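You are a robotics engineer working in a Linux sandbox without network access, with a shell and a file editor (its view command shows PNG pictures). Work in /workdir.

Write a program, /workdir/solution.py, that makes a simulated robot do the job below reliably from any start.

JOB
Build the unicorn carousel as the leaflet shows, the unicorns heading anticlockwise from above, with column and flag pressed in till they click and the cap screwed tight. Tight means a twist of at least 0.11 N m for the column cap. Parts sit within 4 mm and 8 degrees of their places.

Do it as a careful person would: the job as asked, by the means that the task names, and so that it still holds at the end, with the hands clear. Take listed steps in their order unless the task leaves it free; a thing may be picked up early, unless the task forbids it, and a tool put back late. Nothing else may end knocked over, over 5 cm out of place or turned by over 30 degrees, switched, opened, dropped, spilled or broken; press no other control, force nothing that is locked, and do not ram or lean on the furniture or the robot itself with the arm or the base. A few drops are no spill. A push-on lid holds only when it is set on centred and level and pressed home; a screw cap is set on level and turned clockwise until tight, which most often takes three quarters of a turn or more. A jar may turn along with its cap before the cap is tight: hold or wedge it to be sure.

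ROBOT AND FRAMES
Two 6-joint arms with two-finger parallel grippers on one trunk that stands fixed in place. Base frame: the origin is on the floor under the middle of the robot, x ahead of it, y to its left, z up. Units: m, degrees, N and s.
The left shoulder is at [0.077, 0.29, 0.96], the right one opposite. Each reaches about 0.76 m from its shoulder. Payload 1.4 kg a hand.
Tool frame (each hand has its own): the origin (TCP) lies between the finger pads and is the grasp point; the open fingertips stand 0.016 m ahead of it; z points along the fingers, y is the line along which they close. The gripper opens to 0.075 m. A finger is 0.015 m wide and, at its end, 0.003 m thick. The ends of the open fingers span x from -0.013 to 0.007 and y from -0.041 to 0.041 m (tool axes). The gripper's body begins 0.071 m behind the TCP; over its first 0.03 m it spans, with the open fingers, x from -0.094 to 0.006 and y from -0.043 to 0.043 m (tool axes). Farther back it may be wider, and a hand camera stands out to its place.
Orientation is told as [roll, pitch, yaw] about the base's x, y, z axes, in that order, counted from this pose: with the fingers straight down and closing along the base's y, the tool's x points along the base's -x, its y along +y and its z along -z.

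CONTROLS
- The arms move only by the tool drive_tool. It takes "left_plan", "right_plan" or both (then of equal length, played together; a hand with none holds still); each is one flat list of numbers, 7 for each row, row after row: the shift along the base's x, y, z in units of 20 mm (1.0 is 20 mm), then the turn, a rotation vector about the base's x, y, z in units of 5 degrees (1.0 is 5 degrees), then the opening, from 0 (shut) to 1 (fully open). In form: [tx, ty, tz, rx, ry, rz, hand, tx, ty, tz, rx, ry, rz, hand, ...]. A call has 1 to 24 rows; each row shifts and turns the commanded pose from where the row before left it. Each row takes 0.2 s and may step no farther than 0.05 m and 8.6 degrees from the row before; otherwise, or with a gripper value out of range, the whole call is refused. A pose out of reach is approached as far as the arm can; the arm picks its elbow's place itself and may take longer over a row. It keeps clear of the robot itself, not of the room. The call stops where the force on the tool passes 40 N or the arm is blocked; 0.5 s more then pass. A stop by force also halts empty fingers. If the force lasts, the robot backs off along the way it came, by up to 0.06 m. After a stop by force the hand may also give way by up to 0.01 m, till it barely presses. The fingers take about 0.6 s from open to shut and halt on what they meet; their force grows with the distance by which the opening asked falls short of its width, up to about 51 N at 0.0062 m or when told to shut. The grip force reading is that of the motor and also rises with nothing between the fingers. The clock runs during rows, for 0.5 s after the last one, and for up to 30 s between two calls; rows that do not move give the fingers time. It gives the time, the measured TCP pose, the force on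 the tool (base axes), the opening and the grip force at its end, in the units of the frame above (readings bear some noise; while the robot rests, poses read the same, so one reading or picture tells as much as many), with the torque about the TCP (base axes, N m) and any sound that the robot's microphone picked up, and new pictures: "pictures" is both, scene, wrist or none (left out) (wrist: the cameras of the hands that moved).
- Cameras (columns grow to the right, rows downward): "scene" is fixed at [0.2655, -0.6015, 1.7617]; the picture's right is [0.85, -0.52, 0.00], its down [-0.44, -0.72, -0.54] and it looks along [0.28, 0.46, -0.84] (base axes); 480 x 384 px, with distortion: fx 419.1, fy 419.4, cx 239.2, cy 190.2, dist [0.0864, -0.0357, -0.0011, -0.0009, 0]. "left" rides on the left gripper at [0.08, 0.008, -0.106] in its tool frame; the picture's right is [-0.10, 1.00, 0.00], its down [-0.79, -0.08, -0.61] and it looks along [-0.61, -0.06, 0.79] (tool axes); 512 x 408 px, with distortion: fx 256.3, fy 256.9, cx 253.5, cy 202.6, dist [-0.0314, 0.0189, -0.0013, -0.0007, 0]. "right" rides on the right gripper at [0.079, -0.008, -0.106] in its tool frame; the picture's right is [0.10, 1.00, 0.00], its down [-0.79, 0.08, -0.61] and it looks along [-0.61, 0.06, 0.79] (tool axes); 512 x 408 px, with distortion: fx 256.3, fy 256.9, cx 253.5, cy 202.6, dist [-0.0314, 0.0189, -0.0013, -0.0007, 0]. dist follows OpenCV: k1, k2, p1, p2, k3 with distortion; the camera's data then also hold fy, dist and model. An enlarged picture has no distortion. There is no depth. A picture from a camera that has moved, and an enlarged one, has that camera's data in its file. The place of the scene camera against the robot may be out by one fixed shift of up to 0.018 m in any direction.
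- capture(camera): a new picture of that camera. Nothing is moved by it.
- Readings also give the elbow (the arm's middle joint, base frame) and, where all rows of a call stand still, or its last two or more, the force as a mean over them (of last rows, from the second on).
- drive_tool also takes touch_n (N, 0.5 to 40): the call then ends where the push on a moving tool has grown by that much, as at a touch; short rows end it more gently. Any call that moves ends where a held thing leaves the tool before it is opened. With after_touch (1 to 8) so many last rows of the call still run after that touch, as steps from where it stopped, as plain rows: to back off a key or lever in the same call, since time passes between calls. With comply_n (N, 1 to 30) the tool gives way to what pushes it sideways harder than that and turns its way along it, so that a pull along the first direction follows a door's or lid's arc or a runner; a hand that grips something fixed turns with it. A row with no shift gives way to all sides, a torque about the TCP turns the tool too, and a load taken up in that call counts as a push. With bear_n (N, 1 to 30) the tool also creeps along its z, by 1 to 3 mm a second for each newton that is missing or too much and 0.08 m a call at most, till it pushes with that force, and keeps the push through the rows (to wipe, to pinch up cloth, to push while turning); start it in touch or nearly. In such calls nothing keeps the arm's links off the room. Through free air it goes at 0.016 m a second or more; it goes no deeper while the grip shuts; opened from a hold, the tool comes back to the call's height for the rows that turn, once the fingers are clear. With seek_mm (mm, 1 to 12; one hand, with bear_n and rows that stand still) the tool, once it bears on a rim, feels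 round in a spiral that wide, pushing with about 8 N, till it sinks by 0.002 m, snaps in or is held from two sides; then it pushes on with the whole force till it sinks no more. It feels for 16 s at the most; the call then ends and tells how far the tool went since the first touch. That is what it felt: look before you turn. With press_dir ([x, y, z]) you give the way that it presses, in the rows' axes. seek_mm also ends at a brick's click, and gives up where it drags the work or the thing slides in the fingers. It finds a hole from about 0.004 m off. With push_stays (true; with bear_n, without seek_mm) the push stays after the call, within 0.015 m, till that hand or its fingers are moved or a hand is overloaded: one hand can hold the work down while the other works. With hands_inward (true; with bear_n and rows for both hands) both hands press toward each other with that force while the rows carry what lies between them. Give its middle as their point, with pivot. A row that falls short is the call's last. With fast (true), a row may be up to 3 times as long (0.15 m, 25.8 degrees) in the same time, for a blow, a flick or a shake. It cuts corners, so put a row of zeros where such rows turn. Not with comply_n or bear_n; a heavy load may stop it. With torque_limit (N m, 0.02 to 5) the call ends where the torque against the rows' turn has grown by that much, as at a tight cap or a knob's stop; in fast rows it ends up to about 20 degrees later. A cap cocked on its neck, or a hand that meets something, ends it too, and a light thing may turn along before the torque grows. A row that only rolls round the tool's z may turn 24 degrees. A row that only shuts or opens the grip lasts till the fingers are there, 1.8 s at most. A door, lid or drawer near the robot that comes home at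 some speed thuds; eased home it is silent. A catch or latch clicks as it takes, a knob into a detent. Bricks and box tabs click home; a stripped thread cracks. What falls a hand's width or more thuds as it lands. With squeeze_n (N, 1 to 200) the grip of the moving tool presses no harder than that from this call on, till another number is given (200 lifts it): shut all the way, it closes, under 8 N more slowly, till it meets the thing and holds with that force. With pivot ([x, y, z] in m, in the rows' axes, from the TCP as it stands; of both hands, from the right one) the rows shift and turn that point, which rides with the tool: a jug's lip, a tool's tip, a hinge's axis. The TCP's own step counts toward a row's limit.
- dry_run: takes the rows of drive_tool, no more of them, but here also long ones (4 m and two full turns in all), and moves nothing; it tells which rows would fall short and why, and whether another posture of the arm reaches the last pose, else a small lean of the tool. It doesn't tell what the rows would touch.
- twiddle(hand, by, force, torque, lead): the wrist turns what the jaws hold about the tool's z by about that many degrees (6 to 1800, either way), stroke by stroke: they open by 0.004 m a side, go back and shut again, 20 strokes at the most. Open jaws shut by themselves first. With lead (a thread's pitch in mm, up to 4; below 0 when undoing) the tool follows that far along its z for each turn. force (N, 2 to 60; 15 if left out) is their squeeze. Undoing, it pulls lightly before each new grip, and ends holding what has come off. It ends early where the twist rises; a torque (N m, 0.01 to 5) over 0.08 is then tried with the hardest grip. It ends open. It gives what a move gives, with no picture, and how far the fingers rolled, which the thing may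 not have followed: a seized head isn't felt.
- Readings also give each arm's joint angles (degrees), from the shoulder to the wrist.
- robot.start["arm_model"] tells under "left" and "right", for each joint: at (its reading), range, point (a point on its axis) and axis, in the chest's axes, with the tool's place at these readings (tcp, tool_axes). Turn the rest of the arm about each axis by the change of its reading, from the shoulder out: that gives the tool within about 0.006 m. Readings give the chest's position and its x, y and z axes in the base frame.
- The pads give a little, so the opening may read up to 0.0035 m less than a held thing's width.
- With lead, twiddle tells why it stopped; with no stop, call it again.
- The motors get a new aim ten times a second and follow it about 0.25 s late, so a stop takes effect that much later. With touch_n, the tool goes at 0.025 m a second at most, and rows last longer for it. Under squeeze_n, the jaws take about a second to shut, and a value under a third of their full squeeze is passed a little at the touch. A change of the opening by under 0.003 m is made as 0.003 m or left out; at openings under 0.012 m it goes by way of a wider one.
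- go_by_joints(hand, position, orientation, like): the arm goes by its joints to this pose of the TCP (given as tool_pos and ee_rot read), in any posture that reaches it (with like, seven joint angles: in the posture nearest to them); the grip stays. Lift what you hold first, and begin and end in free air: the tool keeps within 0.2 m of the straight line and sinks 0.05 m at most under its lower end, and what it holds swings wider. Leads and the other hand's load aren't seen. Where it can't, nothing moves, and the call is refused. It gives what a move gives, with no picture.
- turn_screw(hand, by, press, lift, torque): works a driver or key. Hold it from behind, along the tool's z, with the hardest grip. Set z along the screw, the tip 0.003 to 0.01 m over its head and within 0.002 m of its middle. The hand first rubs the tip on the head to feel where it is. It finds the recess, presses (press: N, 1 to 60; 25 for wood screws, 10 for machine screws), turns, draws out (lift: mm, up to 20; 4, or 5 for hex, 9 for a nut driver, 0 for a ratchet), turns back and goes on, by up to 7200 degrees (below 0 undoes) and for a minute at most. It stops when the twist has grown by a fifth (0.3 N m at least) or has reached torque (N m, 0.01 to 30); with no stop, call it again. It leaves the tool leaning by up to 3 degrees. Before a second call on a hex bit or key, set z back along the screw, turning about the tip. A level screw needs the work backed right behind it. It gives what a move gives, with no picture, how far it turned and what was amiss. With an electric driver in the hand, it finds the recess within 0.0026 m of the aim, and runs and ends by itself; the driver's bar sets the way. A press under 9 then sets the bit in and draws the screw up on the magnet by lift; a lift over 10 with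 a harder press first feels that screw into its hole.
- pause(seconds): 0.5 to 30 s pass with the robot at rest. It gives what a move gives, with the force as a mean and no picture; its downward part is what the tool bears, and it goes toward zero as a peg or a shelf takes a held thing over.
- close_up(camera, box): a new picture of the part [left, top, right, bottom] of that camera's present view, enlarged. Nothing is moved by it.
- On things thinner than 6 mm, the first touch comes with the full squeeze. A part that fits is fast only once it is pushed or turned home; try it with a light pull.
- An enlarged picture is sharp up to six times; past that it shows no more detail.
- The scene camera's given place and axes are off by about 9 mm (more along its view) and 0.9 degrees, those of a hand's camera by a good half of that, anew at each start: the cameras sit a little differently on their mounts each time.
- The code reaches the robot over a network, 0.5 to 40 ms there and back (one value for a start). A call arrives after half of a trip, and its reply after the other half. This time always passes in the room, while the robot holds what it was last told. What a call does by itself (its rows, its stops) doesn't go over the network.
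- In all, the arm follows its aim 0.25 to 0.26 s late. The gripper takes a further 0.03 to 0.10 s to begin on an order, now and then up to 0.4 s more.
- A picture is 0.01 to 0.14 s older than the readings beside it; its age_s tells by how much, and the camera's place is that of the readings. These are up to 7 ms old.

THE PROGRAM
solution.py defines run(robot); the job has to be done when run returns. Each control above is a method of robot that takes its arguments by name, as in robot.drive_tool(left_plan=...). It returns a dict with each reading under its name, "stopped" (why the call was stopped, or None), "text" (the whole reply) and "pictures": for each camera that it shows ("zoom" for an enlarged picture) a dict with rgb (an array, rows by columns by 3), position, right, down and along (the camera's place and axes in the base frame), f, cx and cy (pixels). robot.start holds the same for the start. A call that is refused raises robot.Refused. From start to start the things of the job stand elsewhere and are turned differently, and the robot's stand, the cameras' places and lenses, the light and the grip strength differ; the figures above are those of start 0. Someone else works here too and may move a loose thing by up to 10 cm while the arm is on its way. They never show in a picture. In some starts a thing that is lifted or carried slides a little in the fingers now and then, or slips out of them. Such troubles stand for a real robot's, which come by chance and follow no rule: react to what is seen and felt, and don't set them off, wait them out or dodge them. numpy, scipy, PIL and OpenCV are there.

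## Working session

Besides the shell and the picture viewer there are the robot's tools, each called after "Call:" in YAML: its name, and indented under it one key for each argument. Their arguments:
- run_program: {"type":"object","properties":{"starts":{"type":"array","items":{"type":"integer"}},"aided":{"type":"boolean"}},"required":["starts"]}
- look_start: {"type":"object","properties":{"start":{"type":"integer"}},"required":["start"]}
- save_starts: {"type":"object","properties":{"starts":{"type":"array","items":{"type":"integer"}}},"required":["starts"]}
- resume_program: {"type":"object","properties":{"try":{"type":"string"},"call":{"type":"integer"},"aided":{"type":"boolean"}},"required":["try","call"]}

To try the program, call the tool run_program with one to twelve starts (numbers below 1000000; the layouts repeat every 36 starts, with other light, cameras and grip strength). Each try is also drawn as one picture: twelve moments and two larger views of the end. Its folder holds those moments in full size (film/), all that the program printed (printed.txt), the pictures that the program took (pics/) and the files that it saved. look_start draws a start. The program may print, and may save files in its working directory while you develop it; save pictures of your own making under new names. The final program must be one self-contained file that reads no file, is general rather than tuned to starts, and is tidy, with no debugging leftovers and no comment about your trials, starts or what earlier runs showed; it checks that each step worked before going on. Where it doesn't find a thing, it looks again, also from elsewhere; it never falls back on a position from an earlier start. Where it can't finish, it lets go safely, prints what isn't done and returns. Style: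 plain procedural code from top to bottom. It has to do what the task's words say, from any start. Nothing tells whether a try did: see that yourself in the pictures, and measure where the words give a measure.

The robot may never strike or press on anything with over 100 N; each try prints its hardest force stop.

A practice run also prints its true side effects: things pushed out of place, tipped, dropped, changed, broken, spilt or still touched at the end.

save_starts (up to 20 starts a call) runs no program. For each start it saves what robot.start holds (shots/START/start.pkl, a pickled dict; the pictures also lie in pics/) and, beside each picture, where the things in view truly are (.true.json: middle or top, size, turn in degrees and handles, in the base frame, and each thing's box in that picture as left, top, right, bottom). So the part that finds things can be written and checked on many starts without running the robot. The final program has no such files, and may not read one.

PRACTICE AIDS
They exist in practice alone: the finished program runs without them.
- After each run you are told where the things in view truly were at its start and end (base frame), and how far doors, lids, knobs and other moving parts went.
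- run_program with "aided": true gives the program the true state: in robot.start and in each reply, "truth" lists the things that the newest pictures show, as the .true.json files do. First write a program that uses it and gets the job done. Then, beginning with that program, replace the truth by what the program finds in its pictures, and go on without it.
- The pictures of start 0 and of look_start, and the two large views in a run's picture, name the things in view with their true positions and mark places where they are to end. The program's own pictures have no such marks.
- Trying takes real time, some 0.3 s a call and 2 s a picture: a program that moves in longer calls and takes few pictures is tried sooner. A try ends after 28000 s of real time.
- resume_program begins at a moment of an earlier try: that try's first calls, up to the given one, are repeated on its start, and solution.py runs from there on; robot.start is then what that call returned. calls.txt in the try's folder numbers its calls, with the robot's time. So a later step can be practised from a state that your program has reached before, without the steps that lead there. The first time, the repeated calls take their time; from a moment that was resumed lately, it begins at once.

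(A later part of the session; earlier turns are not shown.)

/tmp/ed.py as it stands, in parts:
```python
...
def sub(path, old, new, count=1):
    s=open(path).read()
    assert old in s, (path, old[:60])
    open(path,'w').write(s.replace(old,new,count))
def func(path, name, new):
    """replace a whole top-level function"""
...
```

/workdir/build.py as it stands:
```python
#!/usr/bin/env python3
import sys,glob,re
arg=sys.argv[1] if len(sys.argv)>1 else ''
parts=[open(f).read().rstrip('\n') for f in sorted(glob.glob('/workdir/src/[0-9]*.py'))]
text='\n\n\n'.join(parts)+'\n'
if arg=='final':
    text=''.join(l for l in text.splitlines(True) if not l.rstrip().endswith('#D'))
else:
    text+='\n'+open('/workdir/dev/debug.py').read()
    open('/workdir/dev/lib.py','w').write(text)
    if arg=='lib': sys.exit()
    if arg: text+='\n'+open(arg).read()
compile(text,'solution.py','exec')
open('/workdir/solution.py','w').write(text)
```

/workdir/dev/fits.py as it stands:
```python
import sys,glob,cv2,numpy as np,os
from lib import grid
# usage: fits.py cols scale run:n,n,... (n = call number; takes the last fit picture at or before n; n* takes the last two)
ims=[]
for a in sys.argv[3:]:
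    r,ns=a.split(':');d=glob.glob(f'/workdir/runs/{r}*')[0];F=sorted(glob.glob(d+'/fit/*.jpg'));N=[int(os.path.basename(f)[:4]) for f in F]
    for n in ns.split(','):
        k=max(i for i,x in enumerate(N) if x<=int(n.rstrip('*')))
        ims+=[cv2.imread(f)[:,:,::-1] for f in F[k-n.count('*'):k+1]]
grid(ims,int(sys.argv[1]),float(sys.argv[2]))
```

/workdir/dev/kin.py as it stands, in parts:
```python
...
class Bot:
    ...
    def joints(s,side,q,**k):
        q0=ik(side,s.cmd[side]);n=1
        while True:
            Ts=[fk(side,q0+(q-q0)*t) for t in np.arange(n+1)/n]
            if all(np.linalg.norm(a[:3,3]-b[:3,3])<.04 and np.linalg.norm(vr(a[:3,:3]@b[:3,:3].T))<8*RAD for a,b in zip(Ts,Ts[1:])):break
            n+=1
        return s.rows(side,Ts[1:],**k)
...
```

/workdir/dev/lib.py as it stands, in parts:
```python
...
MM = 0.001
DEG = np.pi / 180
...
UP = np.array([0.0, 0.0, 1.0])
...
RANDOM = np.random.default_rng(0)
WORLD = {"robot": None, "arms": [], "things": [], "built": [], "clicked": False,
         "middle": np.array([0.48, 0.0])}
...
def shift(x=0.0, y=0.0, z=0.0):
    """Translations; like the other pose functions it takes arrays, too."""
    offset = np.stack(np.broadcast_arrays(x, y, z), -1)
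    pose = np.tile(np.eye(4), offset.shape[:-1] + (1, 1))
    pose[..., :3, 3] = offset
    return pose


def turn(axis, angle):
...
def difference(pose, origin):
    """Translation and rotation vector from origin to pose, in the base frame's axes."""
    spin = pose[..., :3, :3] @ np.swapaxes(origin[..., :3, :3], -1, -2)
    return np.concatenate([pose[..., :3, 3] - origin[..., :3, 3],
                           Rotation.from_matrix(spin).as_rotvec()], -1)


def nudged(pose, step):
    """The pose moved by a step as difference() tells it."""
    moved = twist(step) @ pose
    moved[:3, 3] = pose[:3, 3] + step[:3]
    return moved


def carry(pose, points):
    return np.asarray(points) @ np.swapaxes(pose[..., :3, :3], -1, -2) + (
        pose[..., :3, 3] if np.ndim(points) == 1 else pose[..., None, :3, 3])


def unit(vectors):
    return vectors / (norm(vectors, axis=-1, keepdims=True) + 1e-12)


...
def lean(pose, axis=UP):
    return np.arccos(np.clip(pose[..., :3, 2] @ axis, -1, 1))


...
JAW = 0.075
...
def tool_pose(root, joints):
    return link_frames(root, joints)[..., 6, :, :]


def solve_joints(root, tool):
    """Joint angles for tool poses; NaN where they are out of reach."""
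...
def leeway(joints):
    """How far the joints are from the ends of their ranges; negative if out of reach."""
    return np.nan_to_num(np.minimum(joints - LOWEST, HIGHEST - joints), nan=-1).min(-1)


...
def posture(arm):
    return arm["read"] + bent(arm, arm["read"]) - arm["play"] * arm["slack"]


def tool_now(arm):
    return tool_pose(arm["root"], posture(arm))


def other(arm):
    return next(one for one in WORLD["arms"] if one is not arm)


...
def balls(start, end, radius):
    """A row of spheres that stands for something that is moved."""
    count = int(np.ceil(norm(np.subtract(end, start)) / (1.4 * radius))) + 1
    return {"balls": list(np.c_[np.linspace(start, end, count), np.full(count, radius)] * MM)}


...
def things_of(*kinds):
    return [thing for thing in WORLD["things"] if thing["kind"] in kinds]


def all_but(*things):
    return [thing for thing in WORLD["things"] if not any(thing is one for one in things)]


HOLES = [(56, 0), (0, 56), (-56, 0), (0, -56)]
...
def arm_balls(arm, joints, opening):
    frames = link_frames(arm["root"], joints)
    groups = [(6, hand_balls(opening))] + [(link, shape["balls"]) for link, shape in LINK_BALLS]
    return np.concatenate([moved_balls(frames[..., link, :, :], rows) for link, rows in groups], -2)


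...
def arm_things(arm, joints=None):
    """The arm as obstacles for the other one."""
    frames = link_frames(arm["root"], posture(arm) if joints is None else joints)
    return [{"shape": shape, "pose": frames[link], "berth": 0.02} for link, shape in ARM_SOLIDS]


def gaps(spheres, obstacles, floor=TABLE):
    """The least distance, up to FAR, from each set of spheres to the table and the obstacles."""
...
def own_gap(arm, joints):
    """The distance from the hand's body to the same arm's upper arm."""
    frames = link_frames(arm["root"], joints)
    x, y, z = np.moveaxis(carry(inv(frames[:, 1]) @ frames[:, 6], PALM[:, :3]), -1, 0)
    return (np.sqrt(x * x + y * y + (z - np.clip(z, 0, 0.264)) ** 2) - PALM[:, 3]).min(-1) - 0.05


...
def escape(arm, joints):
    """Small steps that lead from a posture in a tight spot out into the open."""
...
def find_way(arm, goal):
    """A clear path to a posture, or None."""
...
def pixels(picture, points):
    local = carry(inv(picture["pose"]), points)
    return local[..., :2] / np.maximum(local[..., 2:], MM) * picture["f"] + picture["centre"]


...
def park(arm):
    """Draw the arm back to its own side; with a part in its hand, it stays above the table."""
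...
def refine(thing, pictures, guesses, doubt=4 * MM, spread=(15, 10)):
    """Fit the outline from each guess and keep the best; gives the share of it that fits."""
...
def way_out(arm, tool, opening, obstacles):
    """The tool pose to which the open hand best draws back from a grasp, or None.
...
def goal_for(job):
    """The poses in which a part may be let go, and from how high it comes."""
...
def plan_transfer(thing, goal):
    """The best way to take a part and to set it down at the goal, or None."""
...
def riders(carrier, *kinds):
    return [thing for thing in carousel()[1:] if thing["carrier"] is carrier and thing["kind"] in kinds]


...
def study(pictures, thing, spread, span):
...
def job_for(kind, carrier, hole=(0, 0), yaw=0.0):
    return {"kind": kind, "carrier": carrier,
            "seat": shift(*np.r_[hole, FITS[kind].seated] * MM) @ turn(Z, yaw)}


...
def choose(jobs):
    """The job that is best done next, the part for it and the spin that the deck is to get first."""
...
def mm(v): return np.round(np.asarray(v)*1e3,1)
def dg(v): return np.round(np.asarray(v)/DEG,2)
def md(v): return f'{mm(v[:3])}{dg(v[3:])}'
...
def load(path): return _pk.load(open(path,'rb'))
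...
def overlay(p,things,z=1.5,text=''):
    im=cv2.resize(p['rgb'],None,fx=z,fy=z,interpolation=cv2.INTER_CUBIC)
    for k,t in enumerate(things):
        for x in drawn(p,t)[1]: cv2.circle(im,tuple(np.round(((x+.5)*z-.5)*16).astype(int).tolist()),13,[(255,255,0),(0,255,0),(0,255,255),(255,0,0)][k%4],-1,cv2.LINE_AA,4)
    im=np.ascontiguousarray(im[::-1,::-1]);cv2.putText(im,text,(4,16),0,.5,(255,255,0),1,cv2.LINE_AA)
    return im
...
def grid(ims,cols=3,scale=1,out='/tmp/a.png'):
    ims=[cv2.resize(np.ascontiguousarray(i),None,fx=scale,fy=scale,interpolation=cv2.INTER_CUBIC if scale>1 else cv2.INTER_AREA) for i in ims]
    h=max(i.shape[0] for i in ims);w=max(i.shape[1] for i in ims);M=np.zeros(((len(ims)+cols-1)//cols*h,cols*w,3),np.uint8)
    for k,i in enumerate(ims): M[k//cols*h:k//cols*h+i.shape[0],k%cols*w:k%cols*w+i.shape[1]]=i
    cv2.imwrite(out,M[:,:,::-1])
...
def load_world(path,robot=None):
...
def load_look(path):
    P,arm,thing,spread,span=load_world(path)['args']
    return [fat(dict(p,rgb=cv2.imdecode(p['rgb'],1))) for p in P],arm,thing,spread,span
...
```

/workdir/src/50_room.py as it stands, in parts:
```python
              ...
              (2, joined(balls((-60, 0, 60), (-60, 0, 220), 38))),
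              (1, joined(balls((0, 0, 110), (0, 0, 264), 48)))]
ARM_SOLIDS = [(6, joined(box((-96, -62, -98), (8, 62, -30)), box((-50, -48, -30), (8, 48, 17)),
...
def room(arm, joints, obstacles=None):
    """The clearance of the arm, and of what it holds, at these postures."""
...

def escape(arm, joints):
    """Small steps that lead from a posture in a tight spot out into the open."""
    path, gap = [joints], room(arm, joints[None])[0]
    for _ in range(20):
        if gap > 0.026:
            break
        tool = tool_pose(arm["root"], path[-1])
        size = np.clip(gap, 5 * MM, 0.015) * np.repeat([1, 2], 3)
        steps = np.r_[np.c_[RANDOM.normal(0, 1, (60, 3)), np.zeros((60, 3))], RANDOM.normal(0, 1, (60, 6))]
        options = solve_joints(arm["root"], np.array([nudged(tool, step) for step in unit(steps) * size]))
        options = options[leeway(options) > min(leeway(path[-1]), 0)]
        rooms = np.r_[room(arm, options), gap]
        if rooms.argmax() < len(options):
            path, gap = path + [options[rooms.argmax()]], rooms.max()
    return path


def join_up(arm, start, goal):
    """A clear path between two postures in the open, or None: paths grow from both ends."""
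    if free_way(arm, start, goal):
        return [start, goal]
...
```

View /tmp/a.png

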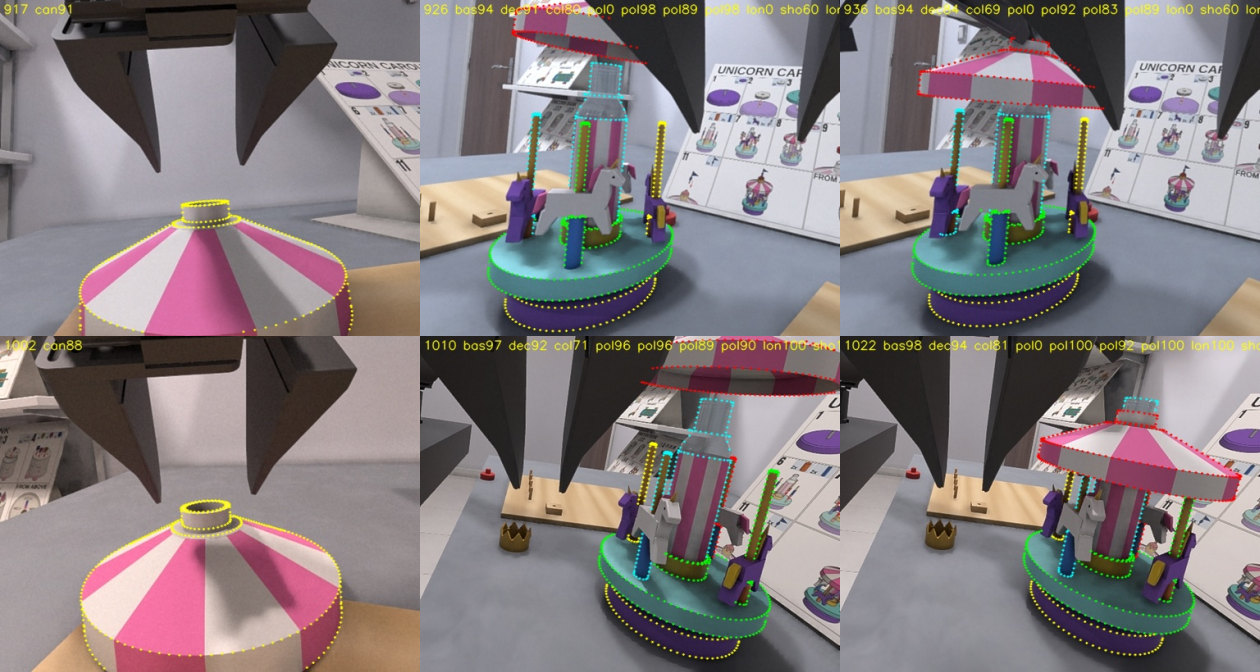

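```bash
cd /workdir && ls runs/067_start13/pics | grep -E "^9[345][0-9]_zoom.png" | tr '\n' ' '; cat > dev/o9.py <<'E'
from lib import *
import json
P,arm,thing,spread,span=load_look('/workdir/runs/067_start13/looks/0936.pkl')
def again(p,n):
    j=json.load(open(f'/workdir/runs/067_start13/pics/{n}_zoom.json'));rgb=cv2.imread(f'/workdir/runs/067_start13/pics/{n}_zoom.png')[:,:,::-1].copy()
    q=dict(p,rgb=rgb,f=j['f'],centre=np.array([j['cx'],j['cy']]),smooth=cv2.GaussianBlur(rgb.astype(np.float32),(0,0),.8));q.pop('edges',0);q.pop('hsv',0);q['loads']=[];return q
study(P,thing,spread,span)
col=things_of('column')[0]
print('held',md(difference(thing['pose'],col['pose'])))
q=again(P[1],940);thing['squash']=np.eye(4)
res=[]
for k in range(150):
    g=col['pose']@shift(z=RANDOM.uniform(.085,.125))@shift(z=.045)@turn(X,RANDOM.normal(0,.15))@turn(Y,RANDOM.normal(0,.15))@shift(z=-.045)
    s=refine(thing,[q],[g],.008,(8,8));res.append((s,thing['pose']))
res.sort(key=lambda r:-r[0])
for s,p in res[:5]: print(round(s,2),md(difference(p,col['pose'])),mm(carry(inv(col['pose'])@p,.048*UP)))
ims=[]
thing['pose']=res[0][1];ims.append(overlay(q,[thing,col],1.3))
thing['pose']=col['pose']@shift(z=.0913);ims.append(overlay(q,[thing,col],1.3))
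grid(ims,2)
E
./py o9.py
```

```text
944_zoom.png 951_zoom.png 952_zoom.png held [ -0.5   1.  122.4][  -0.41   -0.34 -117.98]Traceback (most recent call last):
  File "/workdir/dev/o9.py", line 10, in <module>
    q=again(P[1],940);thing['squash']=np.eye(4)
  File "/workdir/dev/o9.py", line 5, in again
    j=json.load(open(f'/workdir/runs/067_start13/pics/{n}_zoom.json'));rgb=cv2.imread(f'/workdir/runs/067_start13/pics/{n}_zoom.png')[:,:,::-1].copy()
                ~~~~^^^^^^^^^^^^^^^^^^^^^^^^^^^^^^^^^^^^^^^^^^^^^^^^^
FileNotFoundError: [Errno 2] No such file or directory: '/workdir/runs/067_start13/pics/940_zoom.json'
```

View /tmp/a.png

```text
The path /tmp/a.png does not exist. Please provide a valid path.
```

```bash
cd /workdir && python3 - <<'E'
s=open('dev/o9.py').read()
s=s.replace("j=json.load(open(f'/workdir/runs/067_start13/pics/{n}_zoom.json'));rgb=cv2.imread(f'/workdir/runs/067_start13/pics/{n}_zoom.png')[:,:,::-1].copy()","rgb=cv2.imread(f'/workdir/runs/067_start13/fit/{n:04d}.jpg')[::-1,::-1,::-1].copy();j=dict(f=p['f'],cx=p['centre'][0],cy=p['centre'][1])")
open('dev/o9.py','w').write(s)
E
./py o9.py
```

```text
held [ -0.5   1.  122.4][  -0.41   -0.34 -117.98]
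0.61 [ 13.8   6.5 116.5][  5.13 -18.14  -0.83] [ -2.3   0.4 161.9]
0.54 [ 17.8   2.4 114.8][ -7.55 -17.63  -1.53] [ -3.5   8.1 160.2]
0.52 [ 10.7   4.9 112.8][ 4.17 -5.09 -0.92] [  3.8   5.1 160.6]
0.51 [ 11.   -0.7 115.9][ -5.42 -10.61  -0.07] [ -0.9   3.7 162.9]
0.5 [ 11.8   1.7 116.6][ -1.5  -10.27  -0.82] [  0.4   3.9 163.8]
```

View /tmp/a.png

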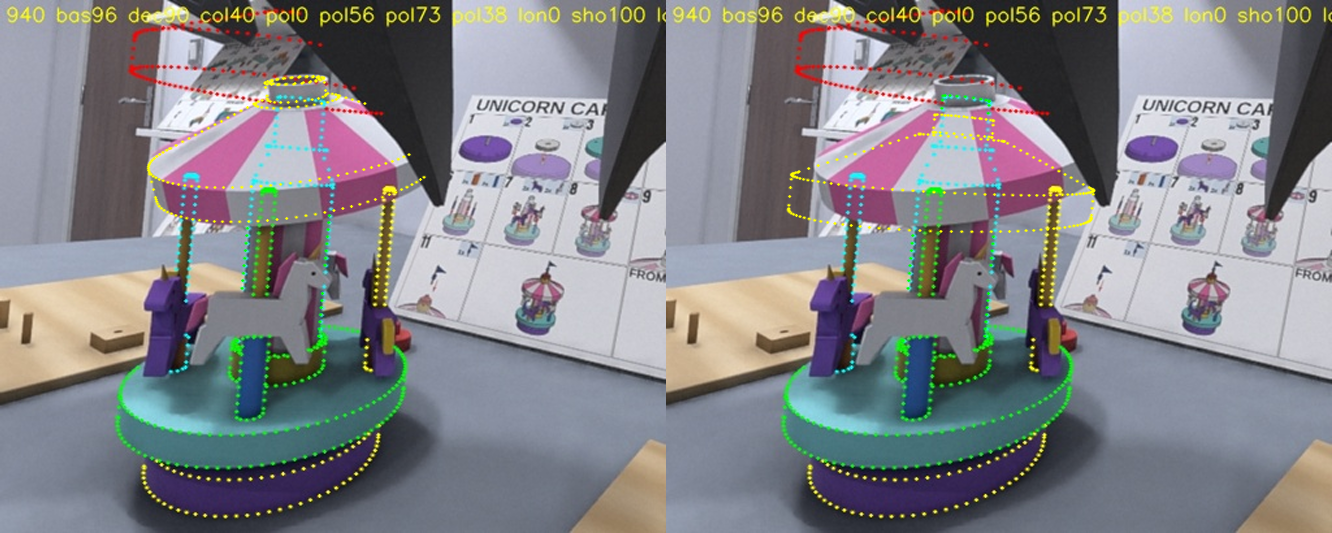

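```bash
cd /workdir && ls dev | tr '\n' ' '; cat dev/ed.py; sed -n 112,150p src/30_motion.py; ./lg 067_start15 xx 150 366 383 | head; ./lg 067_start2 'gap' 150 95 200 | tail -12
```

```text
__pycache__ b1.py b2.py c1.py c2.py c3.py cal.pkl cal1.py cal2.py cal3.py cal4.py crop.py debug.py ed.py f1.py f2.py f3.py f4.py fit fit.py fits.py kin.py lib.py log.txt meas.py n1.py n2.py n3.py o1.py o2.py o3.py o4.py o5.py o6.py o7.py o9.py old_join.py pfit.py plot.py rect.py show.py stages.py sv.py t_body.py t_cal.py t_common.py t_leaf.py t_parts.py t_survey.py t_x.py t_y.py u1.py u2.py v1.py import re
def sub(path, old, new, count=1):
    s=open(path).read()
    assert old in s, (path, old[:60])
    open(path,'w').write(s.replace(old,new,count))
def func(path, name, new):
    """replace a whole top-level function"""
    s=open(path).read()
    m=re.search(r'^def '+name+r'\(.*?(?=^\S|\Z)', s[:], re.S|re.M) 
    i=s.index('def '+name+'(') if s.startswith('def '+name+'(') else s.index('\ndef '+name+'(')+1
    m=re.search(r'\n\n\n(?=\S)', s[i:])
    j=i+m.start() if m else len(s.rstrip('\n'))
    if new.strip(): s=s[:i]+new.strip('\n')+s[j:]
    else: s=s[:i].rstrip('\n')+s[j:]
    open(path,'w').write(s)
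    lengths = np.maximum(norm(hops[:, :3], axis=1), 0.3 * abs(np.diff(path, axis=0)).max(1))
    marks = np.r_[0, np.cumsum(lengths + 1e-9)]
    count = int(marks[-1] / pace) + 3
    speed = np.minimum(np.minimum(np.arange(count) + 0.8, np.arange(count)[::-1] + 0.4), 2)
    where = np.cumsum(speed) / speed.sum() * marks[-1]
    rows = np.stack([np.interp(where, marks, column) for column in path.T], 1)
    ways = ways_along([path[0], *rows])
    drive(arm, [command_for(arm, row, way) for row, way in zip(rows, ways)])
    if learn:
        learn_lag(arm, ways[-1] * (ways[-1] * (path[-1] - rows[len(rows) // 2]) > 0.7 * DEG))


def line(arm, start, end):
    """The postures along a straight line between two tool poses."""
    step = difference(end, start)
    count = int(max(norm(step[:3]) / 0.01, norm(step[3:]) / (4 * DEG))) + 2
    poses = np.array([nudged(start, step * part) for part in np.linspace(0, 1, count)])
    joints = solve_joints(arm["root"], poses)
    if leeway(joints).min() < -3.5 * DEG:
        raise Trouble("a straight move is out of reach")
    return joints


def glide(arm, goal, pace=0.012, learn=True):
    follow(arm, line(arm, tool_now(arm), goal)[1:], pace, learn)


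def gauge_for(shifts, turns, slant=(0, 0)):
    """A matrix that measures errors against tolerances in mm and degrees; up may be aslant."""
    tolerances = np.diag(np.r_[np.broadcast_to(shifts, 3) * MM, np.broadcast_to(turns, 3) * DEG])
    tolerances[:2, 2] = tolerances[2, 2] * np.asarray(slant)
    return inv(tolerances)


def settle(arm, goal, point, gauge, tries):
    """Bring a point that rides on the tool precisely to where the goal pose puts it.

    Sticking joints cannot make small steps and stop with some scatter. So as few joints as
    will do are moved, each from a little way off, until the readings pass the gauge.
[366|813]   axle 0.90 0.92 [216 282] base [-0.2  1.4  1.2][ 0.   -0.01  0.  ] cam [-0.7  0.1  0.3][-0.01  0.07 -0.2 ] deck [ 0.35 -0.4 ]
[366|813] look column [0.56 0.73] [220 131] [-0.4  1.4  2.1][ 0.52 -0.33 -1.77]
[366|813] ON share 0.61 colours 0.28 of 0.30 [-0.4  1.4  2.1][ 0.52 -0.33 -1.77]
[366|813] saved w03
[366|813] saved s05
[366|813] choose pole 0.2 0.0
[366|813] PUT pole real 601
[366|813] plan pole right 0.2
[369|828] MISHAP no clear way for the right arm
[376|849]   axle 0.84 0.83 [410 331] base [-1.2 -0.9  0.9][ 0.05 -0.06 -0.  ] cam [-0.4 -1.7  0.8][ 0.12  0.26 -0.21] deck [ 0.05 -0.11]
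[107|257] recognise column share 0.74 colours 0.32 [ 528.7 -163.1  760.4] lean 90.9 moved 116.9
[107|257] board 0.84 [477.2 244.2 744.1]
[107|257] board 0.84 [ 471.8 -374.5  743.8]
[107|257] unicorn board 0.84 -0.76
[107|257] pole board 0.79 2.19
[107|257] purple [ 3.99 -1.37  4.14 -1.99]
[112|275] recognise disc share 0.46 colours 0.98 [ 327.8 -323.3  753.5] lean 20.8 moved 2.9
[117|285] recognise disc share 0.33 colours 0.11 [771.7 103.9 744.5] lean 16.1 moved 7.6
[122|297] recognise disc share 0.14 colours 0.33 [689.4 647.5 746.5] lean 1.4 moved 184.8
[160|402] recognise disc share 0.44 colours 0.98 [ 326.8 -322.6  755.7] lean 20.4 moved 3.9
[165|412] recognise disc share 0.00 colours 0.00 [772.2 109.7 746.8] lean 4.0 moved 0.0
[166|416] saved end
```

```bash
cd /workdir && cat > dev/fake.py <<'E'
import lib
from lib import *
def put_arm(arm,q):
    arm['read']=q.copy()
    for _ in range(3): arm['read']=arm['read']+q-posture(arm)
    arm['command']=arm['read'].copy()
    if arm['held']: arm['held']['pose']=tool_now(arm)@arm['grip']
def follow(arm,path,*a,**k):
    path=np.vstack([posture(arm),path]);put_arm(arm,path[-1])
def set_jaws(arm,opening,**k): arm['opening']=arm['width']=float(np.clip(opening,0,JAW))
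lib.follow=follow;lib.set_jaws=set_jaws;lib.say=lambda *a:0
def who(arm,q):
    S=arm_balls(arm,q[None],arm['width']);r=[(round(gaps(S,[t],0)[0]*1e3),t.get('kind','arm')) for t in all_but(arm['held'])+arm_things(other(arm))]
    return sorted([x for x in r if x[0]<35])+[('own',round(own_gap(arm,q[None])[0]*1e3))]
E
cat > dev/o9.py <<'E'
from fake import *
import sys,time
for w in sys.argv[1:]:
  bad=0;t0=time.time()
  for k in range(12):
    load_world('/workdir/runs/'+w+'.pkl')
    deck=things_of('deck')[0]
    jobs=[job_for("pole", deck, hole, 90 * DEG * (k + 1)) for k, hole in enumerate(HOLES) if not any(norm(p['seat'][:2,3]-np.array(hole)*MM)<MM for p in riders(deck,'pole'))]
    job,thing,spin=choose(jobs);plan=plan_transfer(thing,goal_for(job));arm=plan['arm']
    park(other(arm));ready=way_out(arm,thing['pose']@plan['hold'],plan['opening'],WORLD['things']);set_jaws(arm,plan['opening'])
    q=solve_joints(arm['root'],ready)
    for i in range(3):
      if find_way(arm,q) is None:
        bad+=1;a,b=escape(arm,posture(arm))[-1],escape(arm,q)[-1]
        print(arm['side'],dg(posture(arm)).round(),who(arm,posture(arm)),'->',who(arm,a),'\n   goal',dg(q).round(),who(arm,q),'->',who(arm,b))
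  print(w,bad,time.time()-t0)
E
./py o9.py 067_start15/s05 067_start12/w04
```

```text
right [ 27.  31.  73.  40. -42. -81.] [(34, 'stand'), ('own', 214)] -> [(34, 'stand'), ('own', 214)] 
   goal [ 53.  18. 120.  26.  45.  67.] [(5, 'stand'), (11, 'pole'), ('own', 198)] -> [(9, 'pole'), (9, 'stand'), (32, 'pole'), ('own', 199)]
right [ 27.  31.  73.  40. -42. -81.] [(34, 'stand'), ('own', 214)] -> [(34, 'stand'), ('own', 214)] 
   goal [ 53.  18. 120.  26.  45.  67.] [(5, 'stand'), (11, 'pole'), ('own', 198)] -> [(9, 'pole'), (9, 'stand'), ('own', 199)]
right [ 27.  31.  73.  40. -42. -81.] [(34, 'stand'), ('own', 214)] -> [(34, 'stand'), ('own', 214)] 
   goal [ 53.  18. 120.  26.  45.  67.] [(5, 'stand'), (11, 'pole'), ('own', 198)] -> [(9, 'pole'), (9, 'stand'), ('own', 199)]
067_start15/s05 3 46.99469971656799
left [-57.  19. 131. -15. -45. -34.] [(21, 'pole'), (23, 'stand'), ('own', 201)] -> [(22, 'pole'), (22, 'stand'), ('own', 208)] 
   goal [-55.  45. 103. -27.   9.   5.] [(28, 'pole'), (33, 'stand'), ('own', 230)] -> [(28, 'pole'), (33, 'stand'), ('own', 230)]
left [-57.  19. 131. -15. -45. -34.] [(21, 'pole'), (23, 'stand'), ('own', 201)] -> [(22, 'stand'), (23, 'pole'), ('own', 202)] 
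   goal [-55.  45. 103. -27.   9.   5.] [(28, 'pole'), (33, 'stand'), ('own', 230)] -> [(28, 'pole'), (33, 'stand'), ('own', 230)]
left [-57.  19. 131. -15. -45. -34.] [(21, 'pole'), (23, 'stand'), ('own', 201)] -> [(23, 'pole'), (23, 'stand'), ('own', 191)] 
   goal [-55.  45. 103. -27.   9.   5.] [(28, 'pole'), (33, 'stand'), ('own', 230)] -> [(28, 'pole'), (33, 'stand'), ('own', 230)]
left [-57.  19. 131. -15. -45. -34.] [(21, 'pole'), (23, 'stand'), ('own', 201)] -> [(22, 'stand'), (23, 'pole'), ('own', 197)] 
   goal [-61.  44. 105. -30.  -7.  -4.] [(27, 'pole'), (33, 'stand'), ('own', 230)] -> [(27, 'pole'), (33, 'stand'), ('own', 230)]
left [-57.  19. 131. -15. -45. -34.] [(21, 'pole'), (23, 'stand'), ('own', 201)] -> [(23, 'pole'), (23, 'stand'), ('own', 200)] 
   goal [-61.  44. 105. -30.  -7.  -4.] [(27, 'pole'), (33, 'stand'), ('own', 230)] -> [(27, 'pole'), (33, 'stand'), ('own', 230)]
left [-57.  19. 131. -15. -45. -34.] [(21, 'pole'), (23, 'stand'), ('own', 201)] -> [(23, 'pole'), (23, 'stand'), ('own', 195)] 
   goal [-60.  44. 105. -30.  -5.  -3.] [(27, 'pole'), (33, 'stand'), ('own', 230)] -> [(27, 'pole'), (33, 'stand'), ('own', 230)]
left [-57.  19. 131. -15. -45. -34.] [(21, 'pole'), (23, 'stand'), ('own', 201)] -> [(23, 'pole'), (23, 'stand'), ('own', 195)] 
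   goal [-60.  44. 105. -30.  -5.  -3.] [(27, 'pole'), (33, 'stand'), ('own', 230)] -> [(27, 'pole'), (33, 'stand'), ('own', 230)]
left [-57.  19. 131. -15. -45. -34.] [(21, 'pole'), (23, 'stand'), ('own', 201)] -> [(22, 'pole'), (23, 'stand'), ('own', 191)] 
   goal [-60.  44. 105. -30.  -5.  -3.] [(27, 'pole'), (33, 'stand'), ('own', 230)] -> [(27, 'pole'), (33, 'stand'), ('own', 230)]
left [-57.  19. 131. -15. -45. -34.] [(21, 'pole'), (23, 'stand'), ('own', 201)] -> [(23, 'pole'), (23, 'stand'), ('own', 199)] 
   goal [-69.  48.  96. -19. -34. -22.] [(19, 'stand'), (30, 'pole'), ('own', 234)] -> [(26, 'pole'), (26, 'stand'), ('own', 234)]
left [-57.  19. 131. -15. -45. -34.] [(21, 'pole'), (23, 'stand'), ('own', 201)] -> [(22, 'stand'), (23, 'pole'), ('own', 194)] 
   goal [-69.  48.  96. -19. -34. -22.] [(19, 'stand'), (30, 'pole'), ('own', 234)] -> [(26, 'pole'), (27, 'stand'), ('own', 233)]
left [-57.  19. 131. -15. -45. -34.] [(21, 'pole'), (23, 'stand'), ('own', 201)] -> [(28, 'stand'), (31, 'pole'), ('own', 212)] 
   goal [-59.  43. 104. -26.  -3.  -2.] [(29, 'pole'), (33, 'stand'), ('own', 230)] -> [(29, 'pole'), (33, 'stand'), ('own', 230)]
left [-57.  19. 131. -15. -45. -34.] [(21, 'pole'), (23, 'stand'), ('own', 201)] -> [(22, 'stand'), (23, 'pole'), ('own', 194)] 
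   goal [-59.  43. 104. -26.  -3.  -2.] [(29, 'pole'), (33, 'stand'), ('own', 230)] -> [(29, 'pole'), (33, 'stand'), ('own', 230)]
left [-57.  19. 131. -15. -45. -34.] [(21, 'pole'), (23, 'stand'), ('own', 201)] -> [(30, 'pole'), (30, 'stand'), ('own', 204)] 
   goal [-59.  43. 104. -26.  -3.  -2.] [(29, 'pole'), (33, 'stand'), ('own', 230)] -> [(29, 'pole'), (33, 'stand'), ('own', 230)]
left [-57.  19. 131. -15. -45. -34.] [(21, 'pole'), (23, 'stand'), ('own', 201)] -> [(23, 'pole'), (24, 'stand'), ('own', 192)] 
   goal [-56.  46.  99. -22.   7.   4.] [(20, 'pole'), (33, 'stand'), ('own', 231)] -> [(33, 'pole'), (33, 'stand'), ('own', 231)]
left [-57.  19. 131. -15. -45. -34.] [(21, 'pole'), (23, 'stand'), ('own', 201)] -> [(22, 'pole'), (22, 'stand'), ('own', 201)] 
   goal [-50.  48.  97. -20.  27.  17.] [(27, 'deck'), (28, 'pole'), (33, 'stand'), ('own', 233)] -> [(27, 'deck'), (28, 'pole'), (33, 'stand'), ('own', 233)]
left [-57.  19. 131. -15. -45. -34.] [(21, 'pole'), (23, 'stand'), ('own', 201)] -> [(22, 'pole'), (22, 'stand'), ('own', 204)] 
   goal [-50.  48.  97. -20.  27.  17.] [(27, 'deck'), (28, 'pole'), (33, 'stand'), ('own', 233)] -> [(27, 'deck'), (28, 'pole'), (33, 'stand'), ('own', 233)]
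left [-57.  19. 131. -15. -45. -34.] [(21, 'pole'), (23, 'stand'), ('own', 201)] -> [(22, 'pole'), (23, 'stand'), ('own', 202)] 
   goal [-62.  44.  96. -12. -12.  -9.] [(28, 'pole'), (33, 'stand'), ('own', 232)] -> [(28, 'pole'), (33, 'stand'), ('own', 232)]
left [-57.  19. 131. -15. -45. -34.] [(21, 'pole'), (23, 'stand'), ('own', 201)] -> [(23, 'pole'), (23, 'stand'), ('own', 200)] 
   goal [-62.  44.  96. -12. -12.  -9.] [(28, 'pole'), (33, 'stand'), ('own', 232)] -> [(28, 'pole'), (33, 'stand'), ('own', 232)]Traceback (most recent call last):
  File "/workdir/dev/o9.py", line 10, in <module>
    park(other(arm));ready=way_out(arm,thing['pose']@plan['hold'],plan['opening'],WORLD['things']);set_jaws(arm,plan['opening'])
    ~~~~^^^^^^^^^^^^
  File "/workdir/dev/lib.py", line 1233, in park
    travel(arm, rest)
    ~~~~~~^^^^^^^^^^^
  File "/workdir/dev/lib.py", line 848, in travel
    raise Trouble(f"no clear way for the {arm['side']} arm")
lib.Trouble: no clear way for the left arm
```

```bash
cd /workdir && cat > /tmp/e.py <<'E'
import sys;sys.path.insert(0,'dev')
from ed import *
func('src/50_room.py','escape','''
def escape(arm, joints):
    """Small steps that lead from a posture in a tight spot out into the open, upward if in doubt."""
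    path, gap = [joints], room(arm, joints[None])[0]
    for _ in range(25):
        if gap > 0.027:
            break
        tool = tool_pose(arm["root"], path[-1])
        size = np.clip(gap, 5 * MM, 0.015) * np.repeat([1, 2], 3)
        steps = RANDOM.normal(0, 1, (120, 6))
        steps[:60, 3:] = 0
        steps = unit(steps) * size
        options = solve_joints(arm["root"], np.array([nudged(tool, step) for step in steps]))
        rooms, good = np.full(len(options), -1.0), leeway(options) > min(leeway(path[-1]), 0)
        rooms[good] = room(arm, options[good])
        gains = (rooms - gap + 0.3 * steps[:, 2]) * (rooms > min(gap, 0.012))
        if gains.max() > 0:
            path, gap = path + [options[gains.argmax()]], rooms[gains.argmax()]
    return path
''')
sub('src/50_room.py','balls((0, 0, 110), (0, 0, 264), 48)','balls((0, 0, 135), (0, 0, 264), 48)')
E
python3 /tmp/e.py && ./build.py lib && ./py o9.py 067_start15/s05 067_start12/w04 2>&1 | tail -12
```

```text
right [ 27.  31.  73.  40. -42. -81.] [('own', 214)] -> [('own', 214)] 
   goal [ 57.  27. 118.  27.  54.  79.] [(7, 'stand'), (14, 'pole'), (28, 'long straw'), ('own', 201)] -> [(27, 'stand'), (29, 'pole'), ('own', 209)]
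067_start15/s05 1 39.24226498603821
067_start12/w04 0 36.79499125480652
```

```bash
cd /workdir && ./lg 067_start12 'xxx' 150 850 1012 | grep -E "axle|carousel|colours|EVENT" | awk -F'cam' '{print $1}' | awk 'NR%3==1' | head -50
```

```text
[850|1711] recognise pole share 0.57 colours 0.38 [ 412.6 -302.9  840.2] lean 72.7 moved 83.4
[865|1753] recognise pole share 0.34 colours -0.11 [ 382.7 -320.5  778.2] lean 74.4 moved 88.5
[887|1794] recognise pole share 0.43 colours 0.27 [ 433.5 -298.2  805.7] lean 71.5 moved 44.2
[933|1882] take pole right share 0.54 colours 0.52 [-0.7  0.5 -1.2][ 1.4   2.24 -0.76]
[944|1908]   axle 0.35 0.45 [225 389] base [-0.1  5.   2. ][-0.43 -0.01  0.  ] 
[944|1908]   axle 0.33 0.60 [217 378] base [-2.2  1.6  2.5][-0.29  0.03  0.  ] 
[958|1936]   axle 0.31 0.32 [289 337] base [-1.  -3.1  1.9][ 0.18 -0.03  0.  ] 
[966|1949]   axle 0.28 0.32 [270 364] base [-0.8  5.3 -0.9][-0.22  0.03 -0.  ] 
[970|1954]   axle 0.30 0.28 [309 320] base [-0.4 -7.8  5.6][ 0.46  0.07 -0.  ] 
[977|1966]   axle 0.32 0.31 [320 280] base [ 1.8 -9.7  4.4][0.55 0.27 0.  ] 
[980|1969]   axle 0.74 0.86 [298 279] base [ 1.3 -0.7  0.2][-0.15  0.01  0.  ] 
[988|1978]   axle 0.34 0.25 [276 269] base [-0.2  0.2  1.8][-0.04  0.07  0.  ] 
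[1000|2002]   axle 0.72 0.92 [117 249] base [0.6 0.7 1.3][-0.1   0.02  0.  ] 
```

```bash
cd /workdir && ./lg 067_start12 'xxx' 150 938 1012 | grep -vE "  axle 0.[0-4]|poles|settled" | cut -c1-130 | head -50; ./py fits.py 4 0.62 '067_start12:860,933,943,944,958,966,980,1000'
```

```text
[938|1893]   width 4.6 19.1 [-0.1  0.4 -0.6][ 1.22 -0.64  0.39]
[942|1908] watch seen 1.00 1.00 across 0.95 [ 17.7 229.1 151.7]
[942|1908] right [ 61.79  33.25 119.66 -44.41  41.54  17.47]
[944|1908]   spin found -16 [72. 72. 58. -4.]
[944|1908] look pole [0.72 0.33] [46 55] [-0.6 -1.  -1.9][-1.94 -0.1  -0.11]
[944|1908] in hand 0.46 -> 0.79 [12.9  5.4 -9. ][  7.16 -20.06   1.19]
[944|1908] aim 0 [ -4.7 -12.  -30.1][-17.79  22.68  -1.45]
[953|1928]   axle 0.66 0.87 [282 339] base [  3.6 -10.3   1.6][0.31 0.21 0.  ] cam [-0.4  0.1  2.2][ 0.25  0.41 -0.09] deck [-0.49
[953|1928] look pole [0.69 0.88] [62 60] [-1.   2.3 -0.3][ 1.47  0.7  -0.08]
[953|1928] aim 1 [  5.  -20.9   3.9][ 5.07 -0.85  0.1 ]
[958|1936]   axle 0.66 0.83 [245 344] base [ 10.6 -21.4   0.9][0.07 0.17 0.  ] cam [-0.7  0.7  1.1][ 0.07  0.41 -0.11] deck [-0.45
[958|1936]   spin found 6 [171. 159. 125.   7.]
[958|1936] look pole [0.78 0.9 ] [64 59] [ 0.  -1.2 -0.2][-0.49 -0.    0.  ]
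[958|1936] aim 2 [  4.  -23.6   2.1][0.72 0.1  0.  ]
[966|1949]   axle 0.74 0.88 [237 337] base [ 10.6 -19.6   1.1][ 0.05  0.23 -0.  ] cam [-0.4  0.3  1.4][ 0.12  0.46 -0.05] deck [-0
[966|1949]   spin found 5 [166. 162. 122.  11.]
[966|1949] look pole [0.86 0.9 ] [64 59] [-0.8 -0.3 -0.5][-0.28  0.64  0.01]
[966|1949] aim 3 [ 10.2 -19.4   1.1][ 0.05 -1.65 -0.  ]
[970|1954]   axle 0.73 0.90 [307 309] base [ 11.8 -15.5   0.8][0.02 0.24 0.  ] cam [-0.1 -0.1  0.9][ 0.04  0.33 -0.06] deck [-0.33
[970|1954] look pole [0.82 0.85] [66 62] [-2.   0.3 -0.1][-0.03  1.77 -0.01]
[970|1954] aim 4 [ 11.7 -18.7  -0.9][ 0.48 -2.06 -0.  ]
[977|1966]   axle 0.61 0.82 [319 288] base [ 11.4 -13.9   0.8][-0.01  0.22  0.  ] cam [-0.5  0.1  1. ][-0.    0.32 -0.09] deck [-0
[977|1966]   spin found 5 [141. 132. 104.  12.]
[977|1966] look pole [0.83 0.42] [69 60] [-0.4  0.6 -0.4][ 0.81 -0.78  0.01]
[977|1966] aim 5 [  8.4 -19.    1.5][-0.24  1.09  0.01]
[978|1969] plunge -2.6 [ 0.    0.53  0.   -0.29 -0.   -0.13] [-2.7   0.4   2.8   0.09  0.14 -0.05]
[980|1969]   axle 0.74 0.86 [298 279] base [ 1.3 -0.7  0.2][-0.15  0.01  0.  ] cam [-0.1 -0.3  0.3][-0.02  0.23 -0.05] deck [-0.11
[980|1969] look pole [0.84 0.28] [69 61] [-0.7 -0.2 -0.2][-0.19  0.56 -0.  ]
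[980|1969] engage [21.56 -1.76 -2.23] aimed [ 6.5 20. ] landed [ 6.3 20.7]
[983|1971]   axle 0.74 0.88 [297 277] base [0.4 0.4 0.5][-0.16 -0.03  0.  ] cam [-0.1 -0.2  0.5][ 0.    0.19 -0.05] deck [0.05 0.3
[983|1971] look pole [0.84 0.9 ] [63 62] [-5.1 -2.6 -0.2][-2.3   5.24 -0.02]
[983|1971] aim 0 [ 14.8 -17.   -5.1][ 2.56 -5.02 -0.01]
[988|1978]   axle 0.61 0.84 [307 266] base [ 7.6 -7.7  0.8][-0.02  0.12  0.01] cam [-0.3  0.   0.5][ 0.03  0.22 -0.13] deck [-0.15
[988|1978]   spin found 6 [128. 119. 103.  26.]
[988|1978] look pole [0.82 0.16] [71 61] [-0.8  0.1  0. ][ 0.62 -1.01  0.01]
[988|1978] in hand 0.48 -> 0.87 [-16.4  -6.5  -8.7][-5.22 12.15 -5.53]
[988|1978] aim 1 [ 20.3 -11.5   9.5][  4.71 -11.19  -0.03]
[996|1994]   axle 0.75 0.86 [206 276] base [ 0.8 -0.1 -0.2][-0.12  0.06 -0.  ] cam [-0.3  0.1 -0.9][-0.04  0.23 -0.03] deck [-0.09
[996|1994]   spin found 9 [62. 61. 56. 18.]
[996|1994] look pole [0.78 0.23] [68 64] [-0.8  1.1  0.2][0.44 0.29 0.  ]
[996|1994] in hand 0.48 -> 0.90 [-28.1 -10.5  -4.8][-7.29 16.37 -6.24]
[996|1994] aim 2 [26.5  3.4  4.5][  5.51 -17.4   -0.04]
[1000|2002]   axle 0.72 0.92 [117 249] base [0.6 0.7 1.3][-0.1   0.02  0.  ] cam [-0.2  0.2  0.5][-0.    0.06 -0.03] deck [0.06 0.
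[1000|2002]   spin found 8 [60. 60. 57. 43.]
[1000|2002] look pole [0.74 0.18] [69 74] [-1.4  1.6 -0. ][ 0.9   0.49 -0.  ]
[1000|2002] in hand 0.42 -> 0.91 [-25.8 -10.8  -9. ][-6.12 13.05 -4.95]
[1000|2002] aim 3 [27.7  4.5 10.9][  5.29 -13.78   0.17]
[1000|2002] MISHAP a straight move is out of reach
[1012|2037]   axle 0.73 0.72 [340 338] base [0.3 0.6 0.5][-0.03  0.01  0.  ] cam [-0.1 -0.2 -1.5][ 0.21 -0.   -0.02] deck [ 0.15 -
[1012|2037]   spin found 6 [179. 174. 153.   2.]
```

View /tmp/a.png

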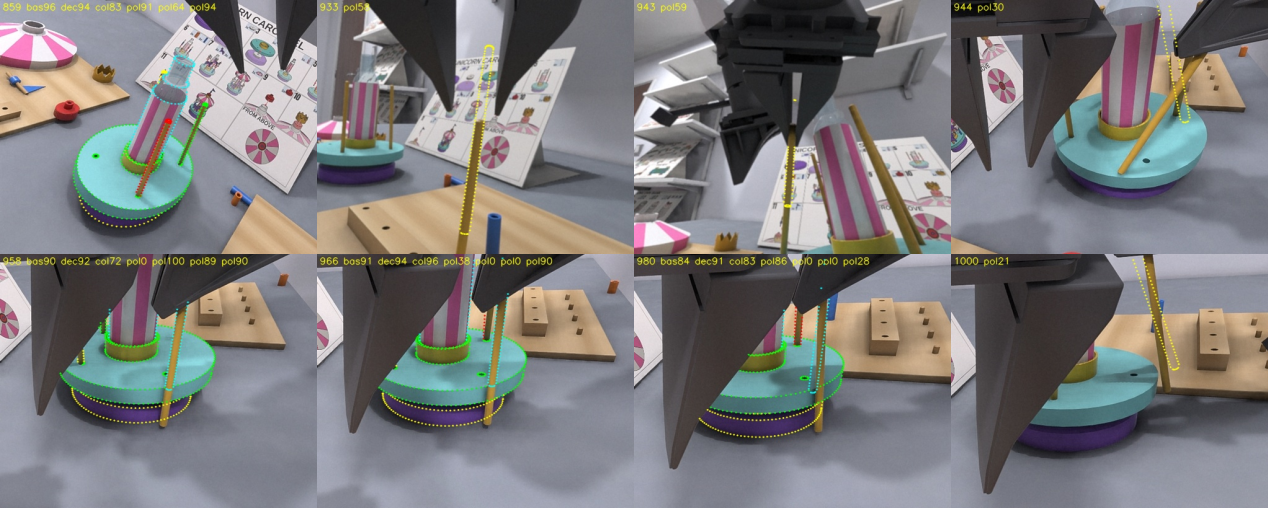

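```bash
cd /workdir && cat > dev/o9.py <<'E'
from lib import *
import sys
ims=[]
for n in ('0313','0340','0439'):
    P,arm,thing,spread,span=load_look(f'/workdir/runs/067_start12/looks/{n}.pkl')
    study(P,thing,spread,span);deck=things_of('deck')[0]
    print(n,mm(arm['width']),mm((inv(deck['pose'])@thing['pose'])[:3,3]),dg(lean(thing['pose'])),mm(inv(arm['grip'])[:3,3]))
    for p in P:
        z=3;im=overlay(p,[thing,deck],z)[::-1,::-1];raw=cv2.resize(p['rgb'],None,fx=z,fy=z,interpolation=cv2.INTER_CUBIC)
        c=(pixels(p,carry(deck['pose'],.031*UP))*z).astype(int);h=int(.036*p['f']/norm(deck['pose'][:3,3]-p['pose'][:3,3])*z)
        for i in (im,raw):
            M=np.array([[200/h,0,200-c[0]*200/h],[0,200/h,130-c[1]*200/h]]);ims.append(cv2.warpAffine(np.ascontiguousarray(i),M,(400,260),flags=cv2.INTER_AREA)[::-1,::-1])
grid(ims,4,.8)
E
./py o9.py; grep -h -A14 "not where it was" runs/0[56]*/log.txt | grep -E "recognise" | awk '$NF>25 && $NF<110' | grep -v pole | head
```

```text
0313 40.0 [-0.1  0.6 33.1] 0.47 [ 2.8 13.2 54.4]
0340 40.0 [-0.2 -0.6 33. ] 0.42 [ 2.8 13.1 54.4]
0439 40.3 [ 1.4  0.9 31.9] 0.68 [-1.2 -7.4 86.9]
[629|1216] recognise short straw share 0.61 colours 0.51 [ 272.6 -136.3  747.1] lean 16.8 moved 98.7
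[161|416] recognise disc share 0.67 colours 0.93 [ 253.2 -555.7  748.3] lean 1.0 moved 53.4
```

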